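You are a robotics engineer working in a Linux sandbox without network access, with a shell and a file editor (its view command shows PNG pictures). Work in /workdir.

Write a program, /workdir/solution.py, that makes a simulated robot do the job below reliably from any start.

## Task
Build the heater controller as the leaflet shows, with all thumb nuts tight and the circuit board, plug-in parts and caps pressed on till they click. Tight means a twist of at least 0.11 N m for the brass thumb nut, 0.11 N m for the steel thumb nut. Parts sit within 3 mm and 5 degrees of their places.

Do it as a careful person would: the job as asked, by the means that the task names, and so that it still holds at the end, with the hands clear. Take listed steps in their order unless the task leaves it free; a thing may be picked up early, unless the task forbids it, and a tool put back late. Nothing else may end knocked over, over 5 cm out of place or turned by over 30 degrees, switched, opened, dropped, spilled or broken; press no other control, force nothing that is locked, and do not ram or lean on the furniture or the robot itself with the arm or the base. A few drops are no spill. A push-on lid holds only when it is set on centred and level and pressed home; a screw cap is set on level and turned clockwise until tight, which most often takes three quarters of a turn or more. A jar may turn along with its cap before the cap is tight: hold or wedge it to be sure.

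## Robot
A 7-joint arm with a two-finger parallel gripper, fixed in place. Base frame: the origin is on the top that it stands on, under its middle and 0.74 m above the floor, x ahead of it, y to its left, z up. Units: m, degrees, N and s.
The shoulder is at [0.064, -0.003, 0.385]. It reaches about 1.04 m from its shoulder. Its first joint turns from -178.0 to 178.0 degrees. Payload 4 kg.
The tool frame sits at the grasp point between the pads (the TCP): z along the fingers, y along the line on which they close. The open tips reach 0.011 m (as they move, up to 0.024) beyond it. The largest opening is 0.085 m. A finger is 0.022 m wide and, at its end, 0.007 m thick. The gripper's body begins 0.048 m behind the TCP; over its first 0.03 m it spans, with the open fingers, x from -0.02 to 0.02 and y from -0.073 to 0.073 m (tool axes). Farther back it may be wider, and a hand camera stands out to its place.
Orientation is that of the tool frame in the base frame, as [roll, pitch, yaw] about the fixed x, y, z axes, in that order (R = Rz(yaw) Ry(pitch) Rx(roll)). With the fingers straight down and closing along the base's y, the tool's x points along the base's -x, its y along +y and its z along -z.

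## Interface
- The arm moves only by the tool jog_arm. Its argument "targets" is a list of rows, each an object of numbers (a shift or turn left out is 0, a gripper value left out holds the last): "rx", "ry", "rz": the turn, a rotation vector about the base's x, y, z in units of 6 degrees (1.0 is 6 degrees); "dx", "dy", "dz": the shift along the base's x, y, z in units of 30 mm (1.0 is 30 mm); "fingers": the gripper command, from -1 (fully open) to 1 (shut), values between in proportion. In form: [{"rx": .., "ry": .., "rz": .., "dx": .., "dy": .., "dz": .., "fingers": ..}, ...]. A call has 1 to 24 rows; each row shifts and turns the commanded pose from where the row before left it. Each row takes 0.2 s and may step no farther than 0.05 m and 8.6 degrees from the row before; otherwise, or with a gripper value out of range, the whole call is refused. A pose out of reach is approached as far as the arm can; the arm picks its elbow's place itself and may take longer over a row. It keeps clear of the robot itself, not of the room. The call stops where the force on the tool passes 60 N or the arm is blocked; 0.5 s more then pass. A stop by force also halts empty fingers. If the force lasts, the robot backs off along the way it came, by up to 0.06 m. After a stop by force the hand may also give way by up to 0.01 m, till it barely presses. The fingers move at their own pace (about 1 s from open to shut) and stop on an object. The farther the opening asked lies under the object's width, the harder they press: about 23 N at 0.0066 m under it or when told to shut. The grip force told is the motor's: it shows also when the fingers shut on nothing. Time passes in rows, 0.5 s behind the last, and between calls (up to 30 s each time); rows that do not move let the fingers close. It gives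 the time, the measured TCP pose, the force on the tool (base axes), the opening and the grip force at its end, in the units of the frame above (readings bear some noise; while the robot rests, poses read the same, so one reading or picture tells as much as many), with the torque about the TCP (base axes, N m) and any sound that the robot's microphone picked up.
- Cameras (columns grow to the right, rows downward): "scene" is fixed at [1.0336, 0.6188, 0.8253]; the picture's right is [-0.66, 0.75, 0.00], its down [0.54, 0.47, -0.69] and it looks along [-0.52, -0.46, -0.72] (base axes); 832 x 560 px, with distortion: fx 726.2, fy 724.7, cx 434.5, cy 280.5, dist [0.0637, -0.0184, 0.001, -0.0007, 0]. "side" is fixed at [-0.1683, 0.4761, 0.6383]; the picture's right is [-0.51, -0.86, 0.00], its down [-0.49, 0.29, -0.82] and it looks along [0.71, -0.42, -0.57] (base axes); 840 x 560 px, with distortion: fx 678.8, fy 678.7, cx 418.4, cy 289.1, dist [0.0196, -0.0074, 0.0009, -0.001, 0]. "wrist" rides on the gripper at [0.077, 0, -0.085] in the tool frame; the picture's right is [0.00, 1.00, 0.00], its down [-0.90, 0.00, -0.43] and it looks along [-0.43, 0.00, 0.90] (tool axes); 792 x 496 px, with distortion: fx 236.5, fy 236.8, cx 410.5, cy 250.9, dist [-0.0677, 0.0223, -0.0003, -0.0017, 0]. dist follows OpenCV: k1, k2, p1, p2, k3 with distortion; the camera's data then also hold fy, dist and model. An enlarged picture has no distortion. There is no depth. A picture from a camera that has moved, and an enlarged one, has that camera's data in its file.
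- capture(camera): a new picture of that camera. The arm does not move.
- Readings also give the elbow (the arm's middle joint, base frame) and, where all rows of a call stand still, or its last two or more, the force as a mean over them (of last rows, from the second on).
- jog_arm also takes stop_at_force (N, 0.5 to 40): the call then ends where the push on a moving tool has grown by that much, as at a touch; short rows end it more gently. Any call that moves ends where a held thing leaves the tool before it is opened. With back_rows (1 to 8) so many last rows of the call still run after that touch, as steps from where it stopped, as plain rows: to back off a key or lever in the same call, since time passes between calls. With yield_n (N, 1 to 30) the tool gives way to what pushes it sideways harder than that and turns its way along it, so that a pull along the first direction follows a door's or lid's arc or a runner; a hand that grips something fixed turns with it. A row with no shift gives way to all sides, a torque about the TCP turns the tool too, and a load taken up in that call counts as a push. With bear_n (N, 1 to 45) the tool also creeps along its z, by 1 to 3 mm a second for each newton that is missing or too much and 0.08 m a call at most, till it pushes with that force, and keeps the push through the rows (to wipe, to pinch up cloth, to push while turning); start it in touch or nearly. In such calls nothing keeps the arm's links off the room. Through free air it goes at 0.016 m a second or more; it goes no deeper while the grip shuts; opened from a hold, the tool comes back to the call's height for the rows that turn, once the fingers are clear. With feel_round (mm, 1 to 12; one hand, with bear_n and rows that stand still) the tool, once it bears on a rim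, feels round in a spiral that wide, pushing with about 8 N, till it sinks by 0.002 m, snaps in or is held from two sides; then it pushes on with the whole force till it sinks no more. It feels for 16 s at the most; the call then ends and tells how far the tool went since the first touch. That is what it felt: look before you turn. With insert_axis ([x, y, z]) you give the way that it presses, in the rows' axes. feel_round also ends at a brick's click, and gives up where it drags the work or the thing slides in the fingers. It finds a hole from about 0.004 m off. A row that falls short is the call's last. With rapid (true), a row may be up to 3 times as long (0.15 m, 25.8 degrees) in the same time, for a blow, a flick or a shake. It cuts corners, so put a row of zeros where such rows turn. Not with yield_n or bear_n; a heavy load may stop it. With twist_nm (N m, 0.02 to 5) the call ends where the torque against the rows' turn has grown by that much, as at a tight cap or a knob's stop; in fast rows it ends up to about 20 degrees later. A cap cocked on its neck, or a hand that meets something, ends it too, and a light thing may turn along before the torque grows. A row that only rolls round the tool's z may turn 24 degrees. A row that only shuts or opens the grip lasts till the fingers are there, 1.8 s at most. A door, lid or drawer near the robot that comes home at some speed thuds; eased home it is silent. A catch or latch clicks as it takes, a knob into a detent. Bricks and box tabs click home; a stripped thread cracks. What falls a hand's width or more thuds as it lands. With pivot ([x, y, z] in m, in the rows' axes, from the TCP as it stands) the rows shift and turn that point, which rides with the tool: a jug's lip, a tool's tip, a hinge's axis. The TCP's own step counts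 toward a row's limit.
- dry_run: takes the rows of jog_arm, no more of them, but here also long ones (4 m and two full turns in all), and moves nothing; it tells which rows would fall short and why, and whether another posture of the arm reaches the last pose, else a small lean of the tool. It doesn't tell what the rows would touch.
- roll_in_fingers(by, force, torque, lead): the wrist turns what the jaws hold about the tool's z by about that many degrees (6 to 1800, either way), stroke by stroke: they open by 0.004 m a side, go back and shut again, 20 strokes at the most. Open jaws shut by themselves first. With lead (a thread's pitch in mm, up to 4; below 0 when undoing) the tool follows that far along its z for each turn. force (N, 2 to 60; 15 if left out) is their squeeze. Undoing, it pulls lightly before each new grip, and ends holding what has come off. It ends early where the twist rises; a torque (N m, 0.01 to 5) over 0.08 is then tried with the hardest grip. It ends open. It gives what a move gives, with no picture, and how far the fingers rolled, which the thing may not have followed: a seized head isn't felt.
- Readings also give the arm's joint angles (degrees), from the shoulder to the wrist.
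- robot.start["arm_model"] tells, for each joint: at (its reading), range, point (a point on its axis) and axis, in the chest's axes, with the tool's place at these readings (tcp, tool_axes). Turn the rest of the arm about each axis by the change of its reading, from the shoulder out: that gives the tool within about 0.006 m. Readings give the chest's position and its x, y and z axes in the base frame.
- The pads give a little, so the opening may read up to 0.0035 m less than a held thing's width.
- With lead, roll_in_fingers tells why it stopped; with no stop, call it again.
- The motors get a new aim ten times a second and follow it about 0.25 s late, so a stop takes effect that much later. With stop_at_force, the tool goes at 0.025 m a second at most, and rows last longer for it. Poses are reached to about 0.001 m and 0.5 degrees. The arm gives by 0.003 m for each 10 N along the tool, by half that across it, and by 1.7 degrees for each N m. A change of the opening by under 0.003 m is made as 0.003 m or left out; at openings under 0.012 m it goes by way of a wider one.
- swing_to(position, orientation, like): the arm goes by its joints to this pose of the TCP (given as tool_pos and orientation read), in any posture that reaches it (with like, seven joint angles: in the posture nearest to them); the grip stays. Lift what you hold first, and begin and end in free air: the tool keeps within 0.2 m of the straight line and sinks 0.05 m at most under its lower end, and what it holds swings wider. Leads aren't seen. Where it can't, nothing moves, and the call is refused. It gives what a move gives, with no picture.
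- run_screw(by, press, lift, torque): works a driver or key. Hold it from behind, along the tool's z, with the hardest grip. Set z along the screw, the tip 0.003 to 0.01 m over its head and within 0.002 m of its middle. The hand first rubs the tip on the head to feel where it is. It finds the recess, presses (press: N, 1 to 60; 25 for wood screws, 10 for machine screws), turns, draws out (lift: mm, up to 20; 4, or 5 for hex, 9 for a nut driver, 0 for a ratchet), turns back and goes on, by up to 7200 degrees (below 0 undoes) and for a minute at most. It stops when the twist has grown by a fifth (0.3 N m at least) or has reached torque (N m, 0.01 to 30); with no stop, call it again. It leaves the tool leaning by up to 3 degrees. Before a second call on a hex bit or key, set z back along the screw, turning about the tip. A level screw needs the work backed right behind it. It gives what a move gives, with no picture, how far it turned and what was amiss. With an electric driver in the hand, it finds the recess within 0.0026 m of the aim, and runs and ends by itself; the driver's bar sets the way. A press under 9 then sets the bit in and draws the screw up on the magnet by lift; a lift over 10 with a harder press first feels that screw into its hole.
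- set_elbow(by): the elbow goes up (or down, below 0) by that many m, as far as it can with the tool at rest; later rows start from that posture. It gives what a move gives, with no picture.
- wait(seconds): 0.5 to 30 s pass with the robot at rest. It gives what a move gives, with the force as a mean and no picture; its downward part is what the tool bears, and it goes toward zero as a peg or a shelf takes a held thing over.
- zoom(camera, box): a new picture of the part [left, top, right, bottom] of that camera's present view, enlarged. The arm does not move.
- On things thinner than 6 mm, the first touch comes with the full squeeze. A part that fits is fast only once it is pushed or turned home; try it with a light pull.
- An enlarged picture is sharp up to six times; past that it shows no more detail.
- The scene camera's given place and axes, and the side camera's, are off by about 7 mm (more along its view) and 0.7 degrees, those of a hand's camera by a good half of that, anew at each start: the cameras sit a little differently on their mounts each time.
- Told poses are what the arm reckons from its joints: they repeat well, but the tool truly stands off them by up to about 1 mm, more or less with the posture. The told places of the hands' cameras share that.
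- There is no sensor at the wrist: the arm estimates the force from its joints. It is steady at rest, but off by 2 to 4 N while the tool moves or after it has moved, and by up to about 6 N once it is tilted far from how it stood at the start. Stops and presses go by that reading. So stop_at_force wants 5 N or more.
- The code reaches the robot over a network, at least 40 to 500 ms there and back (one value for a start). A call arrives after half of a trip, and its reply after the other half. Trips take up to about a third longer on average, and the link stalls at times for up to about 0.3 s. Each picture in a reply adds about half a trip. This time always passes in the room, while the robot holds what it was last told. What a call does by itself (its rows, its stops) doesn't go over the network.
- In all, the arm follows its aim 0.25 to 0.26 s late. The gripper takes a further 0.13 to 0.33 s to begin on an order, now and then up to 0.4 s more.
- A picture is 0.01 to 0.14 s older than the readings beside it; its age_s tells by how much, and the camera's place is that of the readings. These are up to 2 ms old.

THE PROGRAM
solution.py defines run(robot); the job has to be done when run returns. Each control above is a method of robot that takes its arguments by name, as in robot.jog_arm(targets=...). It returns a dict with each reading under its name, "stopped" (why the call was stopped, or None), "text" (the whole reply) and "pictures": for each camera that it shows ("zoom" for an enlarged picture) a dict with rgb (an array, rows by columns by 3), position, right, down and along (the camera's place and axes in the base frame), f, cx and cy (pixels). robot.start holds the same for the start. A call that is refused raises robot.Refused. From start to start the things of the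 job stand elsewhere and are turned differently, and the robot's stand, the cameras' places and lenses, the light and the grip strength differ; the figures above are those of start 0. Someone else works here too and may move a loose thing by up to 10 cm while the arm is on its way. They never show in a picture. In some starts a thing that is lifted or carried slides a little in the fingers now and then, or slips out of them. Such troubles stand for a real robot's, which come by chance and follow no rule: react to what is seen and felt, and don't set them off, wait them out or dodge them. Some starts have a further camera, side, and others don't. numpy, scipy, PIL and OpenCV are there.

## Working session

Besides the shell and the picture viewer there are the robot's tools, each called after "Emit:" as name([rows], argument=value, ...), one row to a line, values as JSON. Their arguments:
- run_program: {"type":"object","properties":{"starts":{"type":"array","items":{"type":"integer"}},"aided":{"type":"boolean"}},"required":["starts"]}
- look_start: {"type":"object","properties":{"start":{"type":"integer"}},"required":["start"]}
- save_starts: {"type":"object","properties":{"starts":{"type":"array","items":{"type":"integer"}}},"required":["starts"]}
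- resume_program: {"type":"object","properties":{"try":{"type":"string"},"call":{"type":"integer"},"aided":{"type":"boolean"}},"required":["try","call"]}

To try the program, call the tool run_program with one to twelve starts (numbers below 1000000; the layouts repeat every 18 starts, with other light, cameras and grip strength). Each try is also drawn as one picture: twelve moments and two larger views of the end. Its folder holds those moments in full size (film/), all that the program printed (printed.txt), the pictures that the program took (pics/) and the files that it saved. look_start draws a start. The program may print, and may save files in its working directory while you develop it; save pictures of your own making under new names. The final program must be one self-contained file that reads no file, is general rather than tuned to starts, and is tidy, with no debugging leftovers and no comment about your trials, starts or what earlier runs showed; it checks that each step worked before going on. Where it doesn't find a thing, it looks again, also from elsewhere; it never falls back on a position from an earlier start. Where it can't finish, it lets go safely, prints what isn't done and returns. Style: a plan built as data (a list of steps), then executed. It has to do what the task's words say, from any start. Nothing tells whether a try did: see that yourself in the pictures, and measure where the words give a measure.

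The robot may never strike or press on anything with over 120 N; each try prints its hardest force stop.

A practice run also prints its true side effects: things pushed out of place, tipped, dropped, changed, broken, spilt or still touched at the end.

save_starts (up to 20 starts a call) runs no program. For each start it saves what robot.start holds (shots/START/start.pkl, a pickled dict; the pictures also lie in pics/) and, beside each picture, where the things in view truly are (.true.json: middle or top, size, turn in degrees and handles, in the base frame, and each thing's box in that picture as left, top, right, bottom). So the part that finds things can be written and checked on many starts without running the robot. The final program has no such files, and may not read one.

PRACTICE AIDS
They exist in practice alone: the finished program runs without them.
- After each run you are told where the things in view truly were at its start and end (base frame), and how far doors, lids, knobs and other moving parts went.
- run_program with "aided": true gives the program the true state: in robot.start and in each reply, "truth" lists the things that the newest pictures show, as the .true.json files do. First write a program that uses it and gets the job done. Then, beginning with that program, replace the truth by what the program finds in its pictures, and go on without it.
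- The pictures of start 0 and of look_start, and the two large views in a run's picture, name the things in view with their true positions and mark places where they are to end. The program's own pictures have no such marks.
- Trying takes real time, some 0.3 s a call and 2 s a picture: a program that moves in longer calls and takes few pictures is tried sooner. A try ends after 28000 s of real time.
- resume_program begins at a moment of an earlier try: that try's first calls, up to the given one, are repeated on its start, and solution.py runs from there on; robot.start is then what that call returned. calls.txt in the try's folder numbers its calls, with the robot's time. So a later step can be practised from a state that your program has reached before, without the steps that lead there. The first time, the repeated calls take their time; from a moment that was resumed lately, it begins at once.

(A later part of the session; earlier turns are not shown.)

View /tmp/sheet.png

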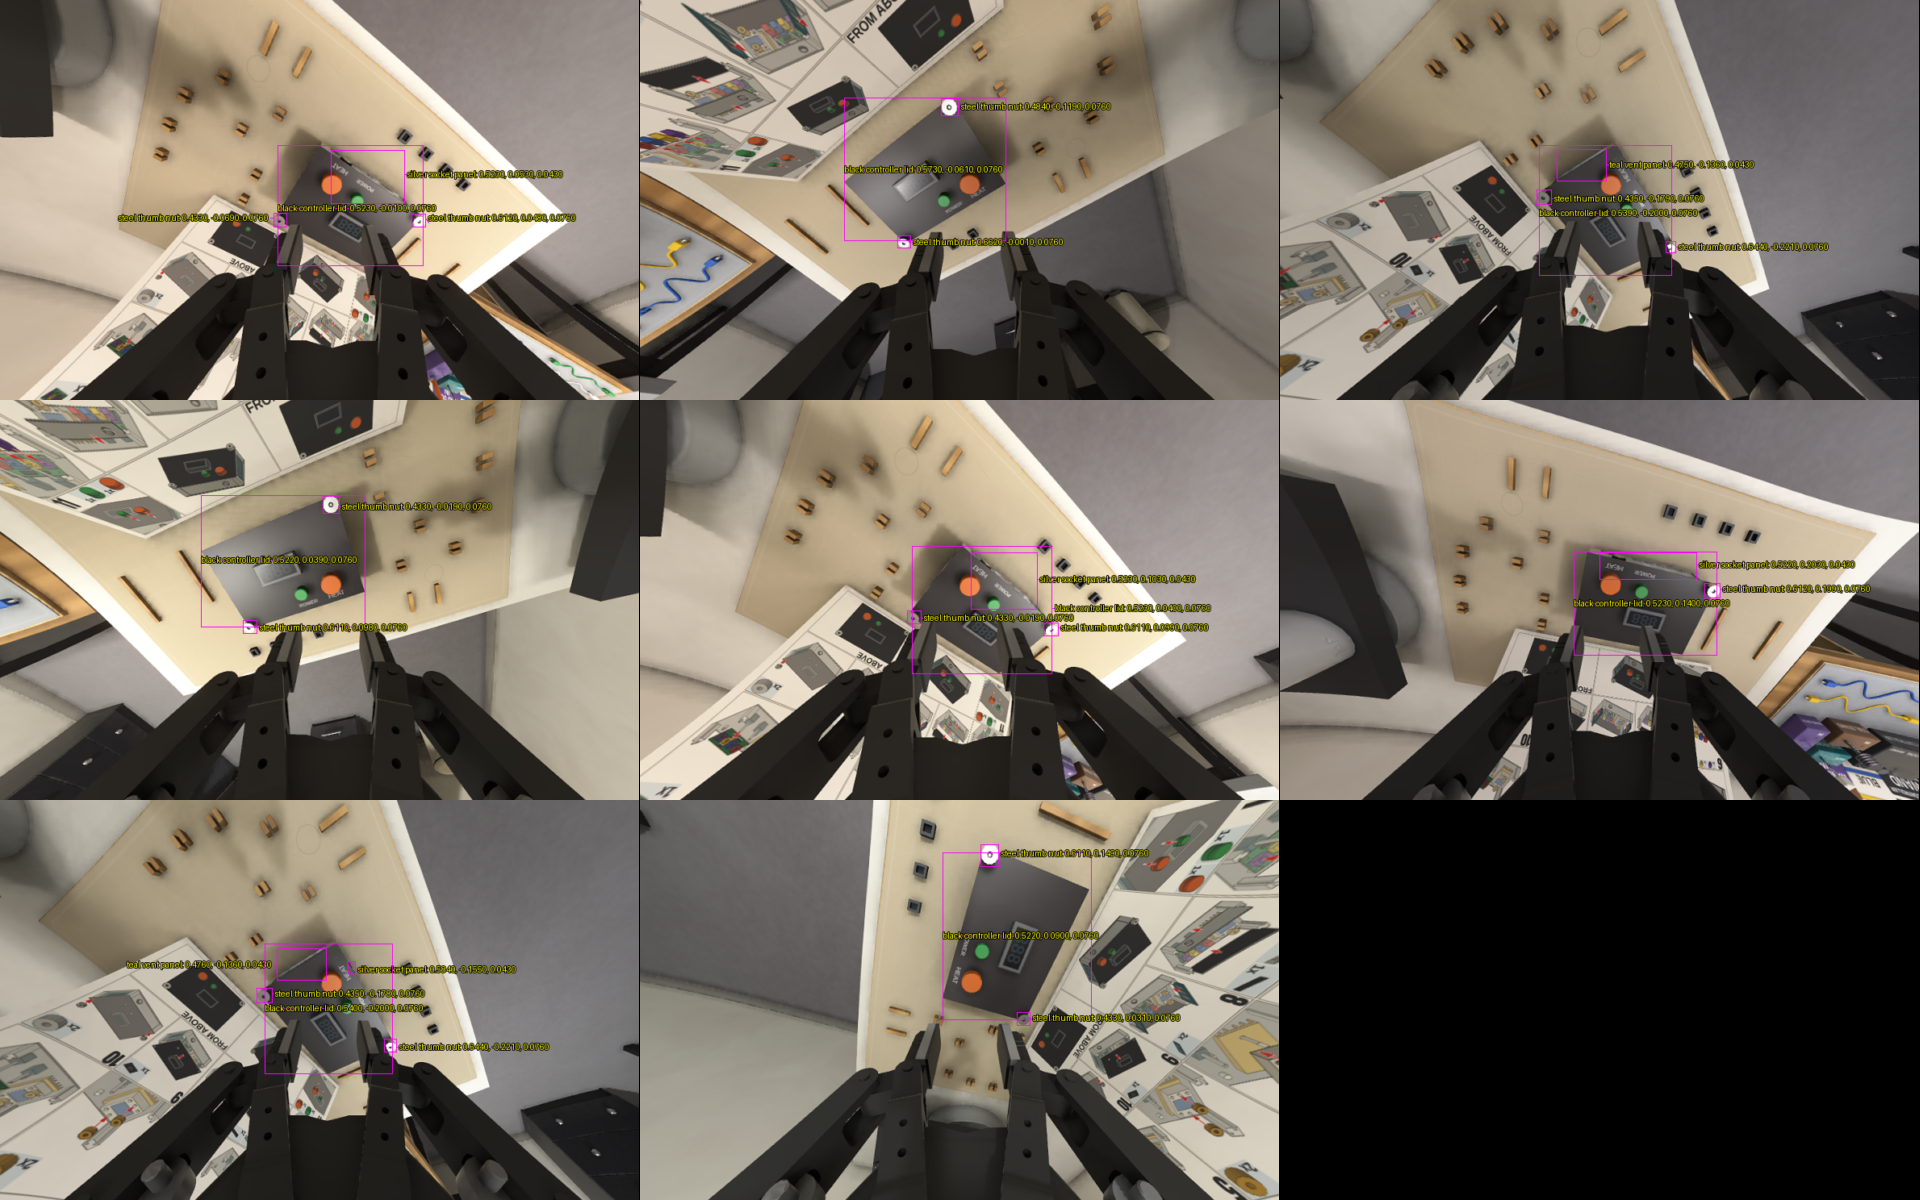

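```bash
cd /workdir; cat src/10_geometry.py src/20_models.py
```

```text
"""Builds the heater controller that the leaflet shows.

Things are found by fitting their known edges to pictures of the hand camera. Grasps are chosen by a
small planner that checks reach and clearance. Lengths are in metres unless they are marked with MM.
"""
import itertools
from contextlib import suppress
from dataclasses import dataclass, replace
from functools import cache, cached_property

import cv2
import numpy as np
from scipy.optimize import least_squares
from scipy.spatial.transform import Rotation

MM = 1e-3
UP = np.array([0.0, 0.0, 1.0])
IDENTITY = np.eye(4)


# ------------------------------------------------------------------------------------------ frames

def frame(position=(0, 0, 0), rotation=None):
    pose = IDENTITY.copy()
    pose[:3, 3] = position
    if rotation is not None:
        pose[:3, :3] = rotation
    return pose


def shift(x=0.0, y=0.0, z=0.0):
    return frame((x, y, z))


def turn(axis, degrees):
    """A turn about the frame's x, y or z."""
    i, j = {"x": (1, 2), "y": (2, 0), "z": (0, 1)}[axis]
    c, s = np.cos(np.radians(degrees)), np.sin(np.radians(degrees))
    pose = IDENTITY.copy()
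    pose[i, i], pose[i, j], pose[j, i], pose[j, j] = c, -s, s, c
    return pose


def inverse(pose):
    return frame(-pose[:3, :3].T @ pose[:3, 3], pose[:3, :3].T)


def apply(pose, points):
    return np.asarray(points) @ pose[:3, :3].T + pose[:3, 3]


def unit(vectors):
    return vectors / np.maximum(np.linalg.norm(vectors, axis=-1, keepdims=True), 1e-12)


def lattice(*axes):
    return np.array(list(itertools.product(*axes)), float)


def nudged(pose, step):
    """The pose shifted by step[:3] and turned about its own origin by step[3:], in the outer axes."""
    return frame(pose[:3, 3] + step[:3], cv2.Rodrigues(np.array(step[3:], float))[0] @ pose[:3, :3])


def difference(pose, other):
    """The step that nudges other to pose."""
    spin = Rotation.from_matrix(pose[:3, :3] @ other[:3, :3].T).as_rotvec()
    return np.r_[pose[:3, 3] - other[:3, 3], spin]


def apart(pose, other):
    """Distance and angle (degrees) between two poses."""
    step = difference(pose, other)
    return np.linalg.norm(step[:3]), np.degrees(np.linalg.norm(step[3:]))


def heading(pose):
    return np.degrees(np.arctan2(pose[1, 0], pose[0, 0]))


def lean(pose):
    return np.degrees(np.arccos(np.clip(pose[2, 2], -1, 1)))


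def wrapped(degrees):
    return (degrees + 180.0) % 360.0 - 180.0


def hand_down(yaw, tilt=0.0):
    """Fingers down with the camera on the side of yaw; a positive tilt raises the camera's side."""
    return turn("z", yaw) @ turn("y", -tilt) @ turn("x", 180)


# ------------------------------------------------------------------------------------------ shapes

class Shape:
    """Edges (for seeing) and solids (for hiding and clearance) of a rigid thing, drawn in millimetres."""

    def __init__(self, pitch):
        self.pitch = pitch
        self.edges = np.zeros((0, 13))    # point, direction, the two faces' normals, rounding
        self.solids = np.zeros((0, 7))    # centre, half sizes, 1 for an upright cylinder

    def _add(self, points, direction, normal, other, rounding=0.0):
        columns = [np.broadcast_to(c, points.shape) for c in (points * MM, direction, normal, other)]
        self.edges = np.vstack([self.edges, np.hstack(columns + [np.full((len(points), 1), rounding * MM)])])

    def line(self, a, b, normal, other=None, rounding=0.0):
        a, b = np.array(a, float), np.array(b, float)
        count = max(2, round(np.linalg.norm(b - a) / self.pitch))
        along = (np.arange(count)[:, None] + 1.0) / (count + 1)
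        self._add(a + along * (b - a), unit(b - a), normal, normal if other is None else other, rounding)
        return self

    def ring(self, x, y, z, diameter, facing=1, rim=False):
        count = max(12, round(np.pi * diameter / self.pitch))
        angle = np.arange(count) * 2 * np.pi / count
        out = np.column_stack([np.cos(angle), np.sin(angle), 0 * angle])
        self._add(out * diameter / 2 + (x, y, z), np.cross(UP, out), facing * UP, out if rim else facing * UP)
        return self

    def patch(self, x, y, z, length, width):
        corners = [(x + i * length / 2, y + j * width / 2, z) for i, j in ((-1, -1), (1, -1), (1, 1), (-1, 1))]
        for a, b in zip(corners, corners[1:] + corners[:1]):
            self.line(a, b, UP)
        return self

    def solid(self, x, y, low, high, length, width, cylinder=False):
        row = np.array([x, y, (low + high) / 2, length / 2, width / 2, (high - low) / 2]) * MM
        self.solids = np.vstack([self.solids, np.r_[row, cylinder]])
        return self

    def box(self, x, y, low, high, length, width, rounding=0.0, foot=True):
        centre = np.array([x, y, (low + high) / 2])
        half = np.array([length, width, high - low]) / 2 - rounding
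        for axis, i, j in itertools.product(range(3), (-1, 1), (-1, 1)):
            along, normal, other = np.roll(np.eye(3), -axis, axis=0) * [[1], [i], [j]]
            if foot or min(normal[2], other[2]) >= 0:
                middle = centre + half * (normal + other)
                self.line(middle - half * along, middle + half * along, normal, other, rounding)
        return self.solid(x, y, low, high, length, width)

    def cylinder(self, x, y, low, high, diameter, chamfer=0.0, foot=False):
        self.ring(x, y, high, diameter - 2 * chamfer, rim=True)
        if foot:
            self.ring(x, y, low, diameter - 2 * chamfer, facing=-1, rim=True)
        for i, j in itertools.product((-1, 1), (-1, 1)):
            self.line((x, y, low + chamfer), (x, y, high - chamfer), (i, 0, 0), (0, j, 0), diameter / 2)
        return self.solid(x, y, low, high, diameter, diameter, cylinder=True)

    def joined(self, other):
        both = Shape(self.pitch)
        both.edges, both.solids = np.vstack([self.edges, other.edges]), np.vstack([self.solids, other.solids])
        return both

    def outline(self, eye):
        """Edge points, their directions and whether they face an eye at this place."""
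        point, direction, normal, other = np.split(self.edges[:, :12], 4, axis=1)
        rounding = self.edges[:, 12]
        sight = unit(eye - point)
        a, b = np.sum(normal * sight, 1), np.sum(other * sight, 1)
        bulge = unit(normal * np.abs(b)[:, None] + other * np.abs(a)[:, None])
        facing = np.where(rounding > 0, a * b < 0, np.maximum(a, b) > 0.08)
        return point + rounding[:, None] * bulge, direction, facing

    def hides(self, points, eye, grown):
        """Whether the solids, grown by that much, stand between each point and the eye."""
        half = np.maximum(self.solids[:, 3:6] + grown, 1e-5).T[:, :, None]
        origin = points.T[:, None] - self.solids.T[:3, :, None]
        ray = (eye - points).T[:, None] + 1e-12
        middle, reach = -origin / ray, half / np.abs(ray)
        near, far = np.maximum((middle - reach).max(0), 0), np.minimum((middle + reach).min(0), 1)
        closest = -np.sum(origin[:2] * ray[:2], 0) / np.sum(ray[:2] ** 2, 0)
        x, y = origin[:2] + np.minimum(np.maximum(closest, near), far) * ray[:2]
        return ((near < far) & ((self.solids[:, 6:] == 0) | (x * x + y * y < half[0] ** 2))).any(0)

    def distance(self, points):
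        """Each point's distance from the nearest solid; below zero inside."""
        gap = np.abs(points[:, None] - self.solids[:, :3]) - self.solids[:, 3:6]
        round_ = self.solids[:, 6] > 0
        radial = np.linalg.norm(points[:, None, :2] - self.solids[round_, :2], axis=2)
        gap[:, round_, 0], gap[:, round_, 1] = radial - self.solids[round_, 3], -1.0
        return (np.linalg.norm(np.maximum(gap, 0), axis=2) + np.minimum(gap.max(2), 0)).min(1)

    def lowest(self, up):
        """How far the solids reach along this direction, at the least."""
        half = self.solids[:, 3:6]
        flat = np.where(self.solids[:, 6] > 0, half[:, 0] * np.hypot(*up[:2]), half[:, :2] @ np.abs(up[:2]))
        return np.min(self.solids[:, :3] @ up - flat - half[:, 2] * abs(up[2]))

    @cached_property
    def corners(self):
        signs = np.array(list(itertools.product((-1, 1), repeat=3)))
        return (self.solids[:, None, :3] + signs * self.solids[:, None, 3:6]).reshape(-1, 3)

    @cached_property
    def core(self):
        """Points well inside the first solid."""
        return self.solids[0, :3] + lattice(*[np.linspace(-0.6, 0.6, 5)] * 3) * self.solids[0, 3:6]

    @cached_property
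    def middle(self):
        return (self.corners.min(0) + self.corners.max(0)) / 2

    @cached_property
    def half(self):
        return self.corners.max(0) - self.middle

    @cached_property
    def radius(self):
        return float(np.linalg.norm(self.half))


# ----------------------------------------------------------------------------------------- the kit
# A part's frame has its origin under its middle and z up, as the part sits in the finished controller.
# The chassis' frame lies on its plate: x towards the relay's end, y towards the front.

POST_TOP, LID_TOP, STUD_TOP, LID_STUD_TOP, SHAFT_TOP, STANDOFF_TOP, PEG_TOP = 50.4, 52.9, 41.7, 63.0, 63.7, 8.3, 16.3
STUDS = [(50, 24), (50, -24)]
LID_STUDS = [(89, 59), (-89, -59)]
SHAFTS = {"green": (-12, 34), "orange": (-56, 34)}
BOARD_MIDDLE = (-30, -20)
BOARD_HOLES = [(-37, -22), (-37, 22), (37, 22)]
SOCKETS = {"red": 31.5, "blue": 10.5, "yellow": -10.5, "purple": -31.5}
PANEL_HEIGHT, PANEL_THICKNESS, LONG_PANEL, SHORT_PANEL = 49.5, 2.85, 166.8, 106.5
MAT_TOP, MAT_THICKNESS = -6.3, 11.4
MAT_LOW, MAT_HIGH = (-359, -312), (360, 200)
TABLE_LOW, TABLE_HIGH = (-830, -560), (428, 225)


def chassis_shape():
    shape = Shape(3.0).patch(0, 0, 0, 189, 128.6).solid(0, 0, MAT_TOP, 0, 190, 130)
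    profile = [(0, 0), (15.83, 0), (15.83, 2.97), (10.9, 2.97), (10.9, 6.81), (15.83, 6.81), (15.83, 15.83),
               (6.81, 15.83), (6.81, 10.9), (2.97, 10.9), (2.97, 15.83), (0, 15.83)]
    for i, j in itertools.product((-1, 1), (-1, 1)):
        top = [np.array([i * (94.93 - u), j * (64.93 - v), POST_TOP]) for u, v in profile]
        walls = [unit(np.cross(b - a, UP)) * i * j for a, b in zip(top, top[1:] + top[:1])]
        for k, corner in enumerate(top):
            shape.line(corner, top[(k + 1) % len(top)], UP, walls[k])
            if k not in (3, 4, 8, 9):
                shape.line(corner - POST_TOP * UP, corner, walls[k], walls[k - 1])
        shape.solid(i * 87, j * 57, 0, POST_TOP, 15.9, 15.9)
        shape.cylinder(BOARD_MIDDLE[0] + 37 * i, BOARD_MIDDLE[1] + 22 * j, 0, STANDOFF_TOP, 9)
    for x, y in BOARD_HOLES:
        shape.solid(BOARD_MIDDLE[0] + x, BOARD_MIDDLE[1] + y, STANDOFF_TOP, PEG_TOP, 4, 4, cylinder=True)
    for x, y in SHAFTS.values():
        shape.box(x, y, 0, 26.7, 17.87, 17.87, rounding=1.05, foot=False)
    shape.pitch = 1.5
    for x, y in STUDS:
        shape.cylinder(x, y, 0, STUD_TOP, 5.0, chamfer=1.0)
    for x, y in SHAFTS.values():
        shape.cylinder(x, y, 26.7, SHAFT_TOP, 5.94, chamfer=1.0)
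    for x, y in LID_STUDS:
        shape.cylinder(x, y, POST_TOP, LID_STUD_TOP, 5.0, chamfer=1.0)
    shape.pitch = 0.3
    for x, y in LID_STUDS:
        shape.ring(x, y, LID_STUD_TOP, 3.0)
    return shape


def heat_sink_shape():
    shape = Shape(2.0).box(0, 0, 0, 12, 47.7, 79.7, foot=False)
    for k in (-1, 1):
        shape.ring(0, 24 * k, 12, 6.3).line((-20, 39.85 * k, 8), (20, 39.85 * k, 8), (0, k, 0))
        shape.line((23.85 * k, -39.85, 0), (23.85 * k, 39.85, 0), (k, 0, 0))
    return shape


def relay_shape():
    shape = Shape(2.0).box(0, 0, 0, 20.2, 42.8, 59.8).patch(0, 0, 20.2, 35.9, 25.9)
    for k in (-1, 1):
        shape.ring(0, 24 * k, 20.2, 6.0).ring(15 * k, 22, 20.4, 6.9).ring(15 * k, -22, 20.4, 6.9)
    return shape


def board_shape():
    shape = Shape(2.0).box(0, 0, 0, 1.6, 83.9, 55.8, foot=False)
    for x, y in BOARD_HOLES:
        shape.ring(x, y, 1.6, 5.0)
    for x in SOCKETS.values():
        shape.box(x, 0, 1.6, 10.95, 15.75, 17.75, foot=False).patch(x, 0, 10.95, 8.6, 10.6)
    return shape


def plug_shape():
    return Shape(1.2).box(0, 0, 7, 23.9, 13.9, 17.9, rounding=0.8).box(0, 0, 0, 9, 7.9, 9.9, rounding=0.8)


def nut_shape():
    """The bore's ends are drawn densely: they tell the plain top from the countersunk collar."""
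    shape = Shape(1.2).cylinder(0, 0, 2.9, 12.3, 18.0, foot=True).cylinder(0, 0, 0, 3.6, 10.8, 0.45, foot=True)
    shape.pitch = 0.5
    return shape.ring(0, 0, 12.3, 5.7).ring(0, 0, 0, 7.8, facing=-1)


def cap_shape(diameter):
    shape = Shape(1.2).cylinder(0, 0, 0, 13.6, diameter, foot=True).ring(0, 0, 0, 6.8, facing=-1)
    shape.ring(0, 0, 8, diameter, facing=0, rim=True).ring(0, 0, 14.9, diameter - 2.4)
    return shape.solid(0, 0, 13.6, 14.9, diameter - 2.4, diameter - 2.4, cylinder=True)


def panel_shape(length):
    """A held panel shows edge-on, so its four corners are drawn densely."""
    shape = Shape(3.0).box(0, 0, 0, PANEL_HEIGHT, length, PANEL_THICKNESS)
    shape.pitch = 0.3
    for i, k in itertools.product((-1, 1), (-1, 1)):
        x, z = i * length / 2, PANEL_HEIGHT * (1 + k) / 2
        shape.line((x, -1, z), (x, 1, z), (i, 0, 0), (0, 0, k))
    return shape


def border_shape(panel):
    """A panel drawn as a plain rectangle, with as many points on its ends as on its long sides."""
    shape, (x, _, z) = Shape(3.0).solid(0, 0, 0, PANEL_HEIGHT, 0, 0), panel.corners.max(0) / MM
    for a, b in (((-x, 0), (x, 0)), ((-x, z), (x, z)), ((-x, 0), (-x, z)), ((x, 0), (x, z))):
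        shape.pitch = np.linalg.norm(np.subtract(a, b)) / 14
        shape.line((a[0], 0, a[1]), (b[0], 0, b[1]), (0, 1, 0), (0, -1, 0))
    return shape


def socket_mark():
    """The round socket on the silver panel's outer face, and its place there."""
    shape = Shape(1.2).ring(0, 0, 0, 15.6).ring(0, 0, 0, 20.5).solid(0, 0, -1, 0, 15, 15, cylinder=True)
    return shape, frame(np.array([-50, 6.4, PANEL_HEIGHT / 2]) * MM) @ turn("x", -90)


def inlet_mark():
    """The mains inlet on the black panel's outer face, and its place there."""
    shape = Shape(1.5).patch(0, 0, 0, 20, 12.6).patch(0, 0, 0, 27.5, 20).solid(0, 0, -1, 0, 20, 12)
    return shape, frame(np.array([45, -5.4, PANEL_HEIGHT / 2]) * MM) @ turn("x", 90)


def lid_shape():
    shape = Shape(3.0).box(0, 0, 0, 2.5, 194.1, 133.9, foot=False)
    for x, y in LID_STUDS:
        shape.ring(x, y, 2.5, 6.35)
    for x, y in SHAFTS.values():
        shape.ring(x, y, 2.5, 8.3)
    return shape.box(7, -8, 2.5, 17.2, 54, 29.2, rounding=1.9, foot=False).patch(7, -8, 17.2, 46, 21.9)


def bench_shape():
    """The mat and the table, in the chassis' frame."""
    low, high, table = np.array(MAT_LOW), np.array(MAT_HIGH), MAT_TOP - MAT_THICKNESS
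    shape = Shape(3.0).solid(*(low + high) / 2, table, MAT_TOP, *(high - low))
    return shape.solid(*(np.array(TABLE_HIGH) - 750), table - 30, table, 1500, 1500)


def walls_shape():
    """The room's corner in which the table stands."""
    x, y = np.array(TABLE_LOW) - 250
    return Shape(3.0).solid(x, 0, -100, 1500, 500, 3000).solid(0, y, -100, 1500, 3000, 500)


def leaflet_shape():
    return Shape(3.0).solid(0, -6, 0, 302, 426, 12)


def holders_shape():
    """The plugs' holders and the leaflet's flat foot."""
    shape = Shape(3.0).solid(0, -210, MAT_TOP, MAT_TOP + 4, 426, 165)
    for k in range(4):
        shape.solid(11.5 + 46.7 * k, 145, MAT_TOP, MAT_TOP + 9, 17, 20)
    return shape


def feet_shape(panel):
    """The wooden feet in which a panel stands."""
    shape = Shape(2.0)
    for i, j in itertools.product((-1, 1), (-1, 1)):
        shape.box(i * (panel.solids[0, 3] / MM - 7.7), j * 5.6, 0, 14, 14, 7, rounding=0.8, foot=False)
    return shape


def perch_shape(height, x, length):
    """The two wooden bars on which a flat part lies, in that part's frame."""
    return Shape(3.0).solid(-x, 0, -height, 0, 8, length).solid(x, 0, -height, 0, 8, length)


@dataclass(eq=False)
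class Pinch:
    """Two opposite faces to hold a part by. Its frame lies midway between them, with y across."""
    pose: np.ndarray
    width: float
    patch: np.ndarray               # points where the pads may bear
    most_tilt: int = 180            # how far the fingers may slant against its z
    bumps: np.ndarray = None        # points that the pads must keep off


def pinches(centre, width, length, height, yaws, roll=0):
    """Pinches across the faces of this size round the centre, all in mm."""
    x, z = (np.linspace(-size / 2, size / 2, int(size / 1.3) + 1) for size in (length, height))
    patch = lattice(x, [0], z) * MM
    return [Pinch(shift(*np.array(centre) * MM) @ turn("z", yaw) @ turn("x", roll), width * MM, patch) for yaw in yaws]


def round_pinches(diameter, low, high):
    return (pinches((0, 0, (low + high) / 2), diameter, 6, high - low, range(0, 360, 15))
            + pinches((0, 0, high / 2), high, 8, 8, [0], 90) + pinches((0, 0, high / 2), high, 8, 8, [0], -90))


def panel_pinches(length):
    """Across a panel's faces at each of its four edges, and across its two long edges, squarely or askew."""
    middle, found = shift(z=PANEL_HEIGHT / 2 * MM), []
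    marks = lattice(np.r_[-61:-30:3, 31:62:3], [0], np.arange(-10.5, 11, 3)) * MM
    for angle, pinch in itertools.product((0, 90, 180, 270), pinches((0, 0, -10), PANEL_THICKNESS, 22, 20, ALONG)):
        edge = middle @ turn("y", angle) @ shift(z=(length if angle % 180 else PANEL_HEIGHT) / 2 * MM)
        bumps = apply(inverse(edge @ pinch.pose) @ middle, marks) if length == LONG_PANEL else None
        found.append(replace(pinch, pose=edge @ pinch.pose, most_tilt=60, bumps=bumps))
    for x, roll, skew in itertools.product(np.linspace(-1, 1, 7) * (length / 2 - 12), (90, -90), range(-30, 31, 10)):
        c, s = np.cos(np.radians(skew)), np.sin(np.radians(abs(skew)))
        width = c * PANEL_HEIGHT + s * PANEL_THICKNESS
        pinch, = pinches((0, 0, -s * PANEL_HEIGHT / 2), width, 22, PANEL_THICKNESS, [0])
        found.append(replace(pinch, pose=middle @ shift(x * MM) @ turn("x", roll + skew) @ pinch.pose,
                             most_tilt=10 if skew else 30))
    return found


@dataclass(eq=False)
class Kind:
    """What a sort of part looks like, how it may lie and how it can be held."""
    shape: Shape
    colour: str
    patch: float                    # radius of the coloured patch that it shows from above, mm
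    symmetry: int                   # how many like places it has in a turn about its z; 0 for a round part
    pinches: list
    rests: tuple = (("x", 0),)      # the turns that bring it from upright to each way that it may lie
    perch: Shape = None             # what keeps it off the mat at first
    tint: float = 0.3               # the least share of it that has its colour
    mark: tuple = None              # what tells which way round a panel is

    @property
    def is_panel(self):
        return self.patch == 0

    @property
    def perch_height(self):
        return -self.perch.lowest(UP) if self.perch else 0.0

    @property
    def is_small(self):
        return self.shape.radius < 0.03


MAT_COLOUR = np.array([0.75, 0.69, 0.57])
COLOURS = {    # least and greatest hue, saturation and value, in the light in which the mat has MAT_COLOUR
    "red": (-14, 11, 0.4, 1, 0.25, 3), "orange": (12, 29, 0.5, 1, 0.35, 3), "brass": (33, 66, 0.45, 1, 0.25, 3),
    "yellow": (38, 62, 0.45, 1, 0.4, 3), "gold": (35, 75, 0.05, 1, 0.7, 3), "green": (100, 152, 0.17, 1, 0.15, 3),
    "teal": (100, 230, 0.06, 1, 0.1, 3), "blue": (205, 240, 0.25, 1, 0.2, 3), "purple": (252, 295, 0.22, 1, 0.2, 3),
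    "steel": (-30, 330, 0, 0.17, 0.15, 3), "silver": (-30, 330, 0, 0.35, 0.38, 3),
    "black": (-30, 330, 0, 0.5, 0, 0.35), "glossy black": (-30, 330, 0, 0.17, 0, 0.6),
}
ALONG, ACROSS = (0, 180), (90, 270)
ANY_SIDE = (("x", 0), ("y", 90), ("x", 90), ("x", 180))
FLIPS = [shift(z=PANEL_HEIGHT / 2 * MM) @ turn("x", roll) @ turn("z", yaw) @ shift(z=-PANEL_HEIGHT / 2 * MM)
         for yaw in ALONG for roll in ALONG]
PLUG_PINCHES = (pinches((0, 0, 15.5), 17.9, 12, 15, ALONG) + pinches((0, 0, 15.5), 13.9, 16, 15, ACROSS)
                + pinches((0, 0, 12), 23.9, 7, 9, [0], 90) + pinches((0, 0, 12), 23.9, 7, 9, [0], -90))
KINDS = {
    "lid": Kind(lid_shape(), "glossy black", 60, 1, pinches((2, -8, 10), 29.2, 22, 14, ALONG),
                perch=perch_shape(8, 65, 100), tint=0),
    "circuit board": Kind(board_shape(), "green", 27, 1, pinches((0, 0, 6.3), 17.75, 22, 9, ALONG),
                          perch=perch_shape(7.7, 25, 40), tint=0),
    "vent panel": Kind(panel_shape(SHORT_PANEL), "teal", 0, 2, panel_pinches(SHORT_PANEL), tint=0.08),
    "silver panel": Kind(panel_shape(LONG_PANEL), "silver", 0, 1, panel_pinches(LONG_PANEL), mark=socket_mark()),
    "black panel": Kind(panel_shape(LONG_PANEL), "black", 0, 1, panel_pinches(LONG_PANEL), mark=inlet_mark()),
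    "heat sink": Kind(heat_sink_shape(), "gold", 23, 2,
                      pinches((0, 0, 6), 47.7, 56, 12, ACROSS) + pinches((0, 0, 6), 79.7, 30, 12, ALONG), tint=0),
    "relay": Kind(relay_shape(), "blue", 13, 2,
                  pinches((0, 0, 12), 42.8, 30, 16, ACROSS) + pinches((0, 0, 12), 59.8, 30, 16, ALONG), tint=0),
    "orange cap": Kind(cap_shape(28), "orange", 11, 0, round_pinches(28, 0, 14.9), ANY_SIDE),
    "green cap": Kind(cap_shape(18), "green", 8, 0, round_pinches(18, 0, 14.9), ANY_SIDE),
    **{f"{colour} plug": Kind(plug_shape(), colour, 8, 2, PLUG_PINCHES, ANY_SIDE) for colour in SOCKETS},
    "brass nut": Kind(nut_shape(), "brass", 8, 0, round_pinches(18, 2.9, 12.3), ANY_SIDE),
    "steel nut": Kind(nut_shape(), "steel", 8, 0, round_pinches(18, 2.9, 12.3), ANY_SIDE, tint=0.12),
}
LEAFLET_PLACE = shift(y=-120.6 * MM) @ turn("x", 30)


# ---------------------------------------------------------------------------------------- the hand

OPEN = 0.085
MOUNT = shift(0.0768, 0, -0.0847) @ turn("y", -25.5) @ turn("z", 90)


def tip_reach(opening):
    """How far the finger tips lie beyond the TCP; they swing forward on their links as they close."""
    return np.sqrt(0.0575 ** 2 - (opening / 2 - 0.0057) ** 2) - 0.0335


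def hand_shape(opening):
    """What the hand camera sees of the hand."""
    shape, tip, gap = Shape(2.0), tip_reach(opening) / MM, opening / 2 / MM
    for k in (-1, 1):
        shape.pitch = 2.0
        for x, y in ((11, 6.66), (11, 1.57), (-10.7, 0)):
            shape.line((x, k * (gap + y), tip - 36), (x, k * (gap + y), tip - 8), (1, 0, 0))
        shape.pitch = 0.4
        shape.line((-4, k * gap, tip), (4, k * gap, tip), (1, 0, 0))
        shape.line((11, k * (gap + 1.9), tip - 37.15), (11, k * (gap + 6.3), tip - 37.15), (1, 0, 0))
        shape.solid(0, k * (gap + 3.33), tip - 37.2, tip, 21.7, 6.66)
        shape.solid(0, k * (gap + 11), tip - 50, tip - 6, 15, 10)
        for part in (0, 0.33, 0.66, 1):
            y, z = (1 - part) * (gap + 9) + part * 13, (1 - part) * (tip - 46) - part * 72
            shape.solid(0, k * y, z - 9, z + 9, 37, 16)
            shape.solid(0, k * (gap + 25 + part * (60 - gap - 25)), z - 12, z + 6, 28, 20)
    return shape.solid(0, 0, -150, -55, 40, 70).solid(0, 0, -150, -70, 75, 85)


@cache
def hand_balls(opening):
    """The hand as balls (x, y, z, radius) in the tool's frame, for clearance."""
    tip, gap = tip_reach(opening) / MM, opening / 2 / MM
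    finger = [lattice((-10, -5, 0, 5, 10), (gap + 1, gap + 6), tip - np.array([1, 6, 13, 21, 29, 36]), [1]),
              lattice((-4, 4), [gap + 10], tip - np.array([10, 18, 26, 34]), [5])]
    for part in (0, 0.33, 0.66, 1):
        y, z = (1 - part) * (gap + 9) + part * 13, (1 - part) * (tip - 45) - part * 75
        finger.append(lattice((-11, 0, 11), [y], [z], [9]))
        y, z = (1 - part) * (gap + 25) + part * (53 + 0.3 * gap), (1 - part) * (tip - 51) + part * (tip - 92)
        finger.append(lattice((-7, 7), [y], [z], [8]))
    finger = np.vstack(finger)
    body = [lattice([0], (-20, 0, 20), [-75], [22]), lattice([0], [0], (-105, -135, -170, -215, -260), [46]),
            lattice([-50], (-14, 14), (-88, -110), [16]), lattice([84], [0], [-97], [21]),
            lattice([58], [0], [-115], [16]), lattice([68], (-34, 0, 34), [-155], [20])]
    return np.vstack([finger, finger * (1, -1, 1, 1)] + body) * MM


def stand_shape():
    """The robot's own stand, mast and column, in the base frame."""
    shape = Shape(3.0).solid(20, 46, 66, 106, 206, 352).solid(0, 0, 0, 66, 196, 196, cylinder=True)
    return shape.solid(-44, 174, 100, 1200, 80, 80, cylinder=True).solid(60, 0, 100, 330, 110, 110, cylinder=True)
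```

```bash
cd /workdir; cat src/40_arm.py
```

```text
# ----------------------------------------------------------------------------------------- the arm

class Arm:
    """The arm's kinematics, from the model that the robot tells. Joint angles are in radians."""

    def __init__(self, start):
        model, chest = start["arm_model"], frame(start["chest position"], np.transpose(start["chest axes"]))
        self.rest, self.limits = np.radians(model["at"]), np.radians(model["range"])
        self.points, self.axes = apply(chest, model["point"]), unit(np.array(model["axis"]) @ chest[:3, :3].T)
        self.tool = chest @ frame(model["tcp"], Rotation.from_matrix(np.transpose(model["tool_axes"])).as_matrix())
        self.skews = np.cross(np.eye(3), self.axes[:, None])
        self.shoulder = np.r_[self.points[0, :2], self.points[1, 2]]
        self.links = np.linalg.norm(np.diff(np.vstack([self.points[1::2], self.tool[:3, 3]]), axis=0), axis=1)

    def forward(self, angles):
        """The tool's pose, and each joint's point and axis."""
        change = (angles - self.rest)[:, None, None]
        turns = np.eye(3) + np.sin(change) * self.skews + (1 - np.cos(change)) * self.skews @ self.skews
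        rotation, offset, points, axes = np.eye(3), np.zeros(3), np.zeros((7, 3)), np.zeros((7, 3))
        for k in range(7):
            points[k], axes[k] = rotation @ self.points[k] + offset, rotation @ self.axes[k]
            rotation = rotation @ turns[k]
            offset = points[k] - rotation @ self.points[k]
        return frame(offset, rotation) @ self.tool, points, axes

    def refine(self, pose, angles):
        """Joint angles near the given ones that reach the pose, or None."""
        for _ in range(12):
            tool, points, axes = self.forward(angles)
            miss = np.r_[pose[:3, 3] - tool[:3, 3], 0.3 * cv2.Rodrigues(pose[:3, :3] @ tool[:3, :3].T)[0].ravel()]
            if np.linalg.norm(miss) < 0.3 * MM:
                return angles
            jacobian = np.vstack([np.cross(axes, tool[:3, 3] - points).T, 0.3 * axes.T])
            angles = angles + jacobian.T @ np.linalg.solve(jacobian @ jacobian.T + 1e-5 * np.eye(6), miss)
        return None

    def solutions(self, pose, swivel):
        """The postures that reach the pose with the elbow swivelled that many degrees from straight up."""
        upper, lower, hand = self.links
        to_wrist = pose[:3, 3] - hand * pose[:3, 2] - self.shoulder
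        span = np.linalg.norm(to_wrist)
        bend = (span ** 2 - upper ** 2 - lower ** 2) / (2 * upper * lower)
        if abs(bend) > 1:
            return
        along = to_wrist / span
        up = Rotation.from_rotvec(along * np.radians(swivel)).apply(unit(UP - along[2] * along))
        share = (upper + lower * bend) / span
        to_elbow, across = share * along + np.sqrt(1 - share ** 2) * up, np.cross(up, along)
        upper_arm = np.column_stack([np.cross(across, to_elbow), across, to_elbow])
        forearm = upper_arm @ turn("y", np.degrees(np.arccos(bend)))[:3, :3]
        seed = np.r_[self.zyz(upper_arm) * (1, 1, -1), np.arccos(bend),
                     self.zyz(forearm.T @ pose[:3, :3] * (-1, -1, 1)) * (-1, 1, -1)]
        angles = self.refine(pose, seed)
        if angles is not None:
            flipped = angles * (1, 1, 1, 1, 1, -1, 1) + np.array([0, 0, 0, 0, 1, 0, 1]) * np.pi
            yield from (np.radians(wrapped(np.degrees(each))) for each in (angles, flipped))

    @staticmethod
    def zyz(rotation):
        return np.array([np.arctan2(rotation[1, 2], rotation[0, 2]), np.arccos(np.clip(rotation[2, 2], -1, 1)),
                         np.arctan2(rotation[2, 1], -rotation[2, 0])])

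    def room(self, angles):
        """How many degrees each joint is from its limit."""
        return np.degrees(np.minimum(angles - self.limits[:, 0], self.limits[:, 1] - angles))

    def within_limits(self, angles):
        return self.room(angles).min() > 3 and np.degrees(angles[3]) > 16

    def strain(self, angles):
        """How awkward a posture is: near a joint's limit, stretched out or with a straight wrist."""
        elbow, roll, wrist = np.degrees(np.abs(angles[3:6]))
        if not self.within_limits(angles) or wrist < 6:
            return np.inf
        return np.sum(np.maximum(20 - self.room(angles), 0)) + max(35 - elbow, 0) + 2 * max(20 - wrist, 0) + 0.1 * roll

    def posture(self, poses):
        """The easiest posture at the first pose from which the arm can go on through the others: (strain, angles)."""
        best = np.inf, None
        for swivel in (0, -20, 20, -40, 40):
            if best[0] < abs(swivel) / 2:
                break
            for first in self.solutions(poses[0], swivel):
                angles, worst = first, self.strain(first)
                for pose in poses[1:]:
                    angles = self.refine(pose, angles) if worst < np.inf else None
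                    worst = np.inf if angles is None else max(worst, self.strain(angles))
                if worst + abs(swivel) / 2 < best[0]:
                    best = worst + abs(swivel) / 2, first
        return best

    def forearm_balls(self, angles):
        points = self.forward(angles)[1]
        return np.column_stack([np.linspace(points[3], points[5], 6), np.full(6, 0.05)])


def moved(pose, balls):
    return np.column_stack([apply(pose, balls[:, :3]), balls[:, 3]])


def clearance(balls, bodies, enough=0.03):
    """The least gap between the balls and the bodies, counted up to enough."""
    centre = balls[:, :3].mean(0)
    extent = np.max(np.linalg.norm(balls[:, :3] - centre, axis=1) + balls[:, 3])
    for body in bodies:
        rotation, origin = body.pose[:3, :3], body.pose[:3, 3]
        if max(np.abs((centre - origin) @ rotation - body.shape.middle) - body.shape.half) > extent + enough:
            continue
        local = (balls[:, :3] - origin) @ rotation
        near = np.all(np.abs(local - body.shape.middle) < body.shape.half + balls[:, 3:] + enough, axis=1)
        if near.any():
            enough = min(enough, np.min(body.shape.distance(local[near]) - balls[near, 3]))
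    return enough


class Trouble(Exception):
    """A step went wrong in a way that another attempt may mend."""


class NoWay(Trouble):
    """The arm can't get there, or the robot has refused to."""


SETBACKS = (Trouble, ValueError, cv2.error)     # a picture that shows too little may break a fit


class Hand:
    """The robot's controls in metres and poses, with its latest readings.

    tool is where the hand is measured to be, aim is where it was last sent, and outlooks are the fixed cameras' poses.
    """

    def __init__(self, robot):
        self.robot, self.mount, self.lenses = robot, MOUNT, robot.start["pictures"]
        self.outlooks = {name: View(lens).camera for name, lens in self.lenses.items() if name != "wrist"}
        self.reply, self.tool, self.aim, self.heard = None, None, None, ""
        self._read(robot.start)

    def _read(self, reply, aim=None):
        rotation = Rotation.from_euler("xyz", reply["orientation"], degrees=True)
        self.reply, self.tool = reply, frame(reply["tool_pos"], rotation.as_matrix())
        followed = aim is not None and not reply["stopped"] and apart(aim, self.tool)[0] < 0.02
        self.aim = aim if followed else self.tool
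        self.heard += f"{reply.get('heard') or ''} "

    @property
    def angles(self):
        return np.radians(self.reply["joint angles"])

    @property
    def width(self):
        return float(np.clip(self.reply["width"], 0, OPEN))

    @property
    def clicked(self):
        return "snap" in self.heard or "click" in self.heard

    def call(self, control, **arguments):
        try:
            return getattr(self.robot, control)(**arguments)
        except self.robot.Refused as refusal:
            raise NoWay(f"{control} was refused: {refusal}") from refusal

    def do(self, control, aim=None, **arguments):
        """Calls a control that moves and tells why it stopped, if it did."""
        self._read(self.call(control, **arguments), aim)
        return self.reply["stopped"]

    def move(self, goal, stride=0.025, **options):
        """Goes straight to the goal, in rows no longer than stride."""
        distance, angle = apart(goal, self.aim)
        count = min(int(max(distance / stride, angle / 6)) + 1, 24)
        step = difference(goal, self.aim) / count * np.repeat([1 / 0.03, np.degrees(1) / 6], 3)
        row = dict(zip(("dx", "dy", "dz", "rx", "ry", "rz"), step.tolist()))
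        return self.do("jog_arm", goal, targets=[row] * count, **options)

    def rise(self, height, stride=0.025, **options):
        return self.move(shift(z=height) @ self.aim, stride, **options)

    def swing(self, goal, angles):
        orientation = Rotation.from_matrix(goal[:3, :3]).as_euler("xyz", degrees=True)
        return self.do("swing_to", goal, position=goal[:3, 3].tolist(), orientation=orientation.tolist(),
                       like=np.degrees(angles).tolist())

    def grip(self, opening):
        self.do("jog_arm", self.aim, targets=[{"fingers": float(np.clip(1 - 2 * opening / OPEN, -1, 1))}])

    def feel(self, force, radius):
        """Bears down on a rim and feels round for the hole."""
        return self.do("jog_arm", targets=[{}] * 4, bear_n=force, feel_round=radius, insert_axis=[0, 0, -1])

    def zoom(self, name, camera, points, margin):
        """A picture of the named camera, enlarged to show these points with a margin round them."""
        lens, local = self.lenses[name], apply(inverse(camera), points)
        local[:, 2] = np.maximum(local[:, 2], 0.02)
        local[:, :2] = np.clip(local[:, :2], -2 * local[:, 2:], 2 * local[:, 2:])
        size = np.array(lens["rgb"].shape[1::-1])
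        matrix = np.array([[lens["f"], 0, lens["cx"]], [0, lens["f"], lens["cy"]], [0, 0, 1]])
        pixels = cv2.projectPoints(local, np.zeros(3), np.zeros(3), matrix, lens.get("dist"))[0][:, 0]
        border = margin * lens["f"] / local[:, 2:]
        low, high = np.maximum((pixels - border).min(0), 0), np.minimum((pixels + border).max(0), size)
        half = size / 2 * np.clip(np.max((high - low) / size), 1 / 6, 0.9)
        middle = np.clip((low + high) / 2, half, size - half)
        box = np.round(np.r_[middle - half, middle + half]).astype(int).tolist()
        return self.call("zoom", camera=name, box=box)["pictures"]["zoom"]

    def look(self, points=None, margin=0.01):
        """A view of the hand camera: of these points, or all that it shows."""
        if points is None:
            return View(self.call("capture", camera="wrist")["pictures"]["wrist"]).on_hand(self.mount, self.width)
        view = View(self.zoom("wrist", self.tool @ self.mount, points, margin)).on_hand(self.mount, self.width)
        self.tool = view.tool
        return view

    def watch(self, points, margin=0.01):
        """A view of these points from each fixed camera."""
        return [View(self.zoom(name, camera, points, margin)).placed(camera, self.tool, self.width)
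                for name, camera in self.outlooks.items()]
```

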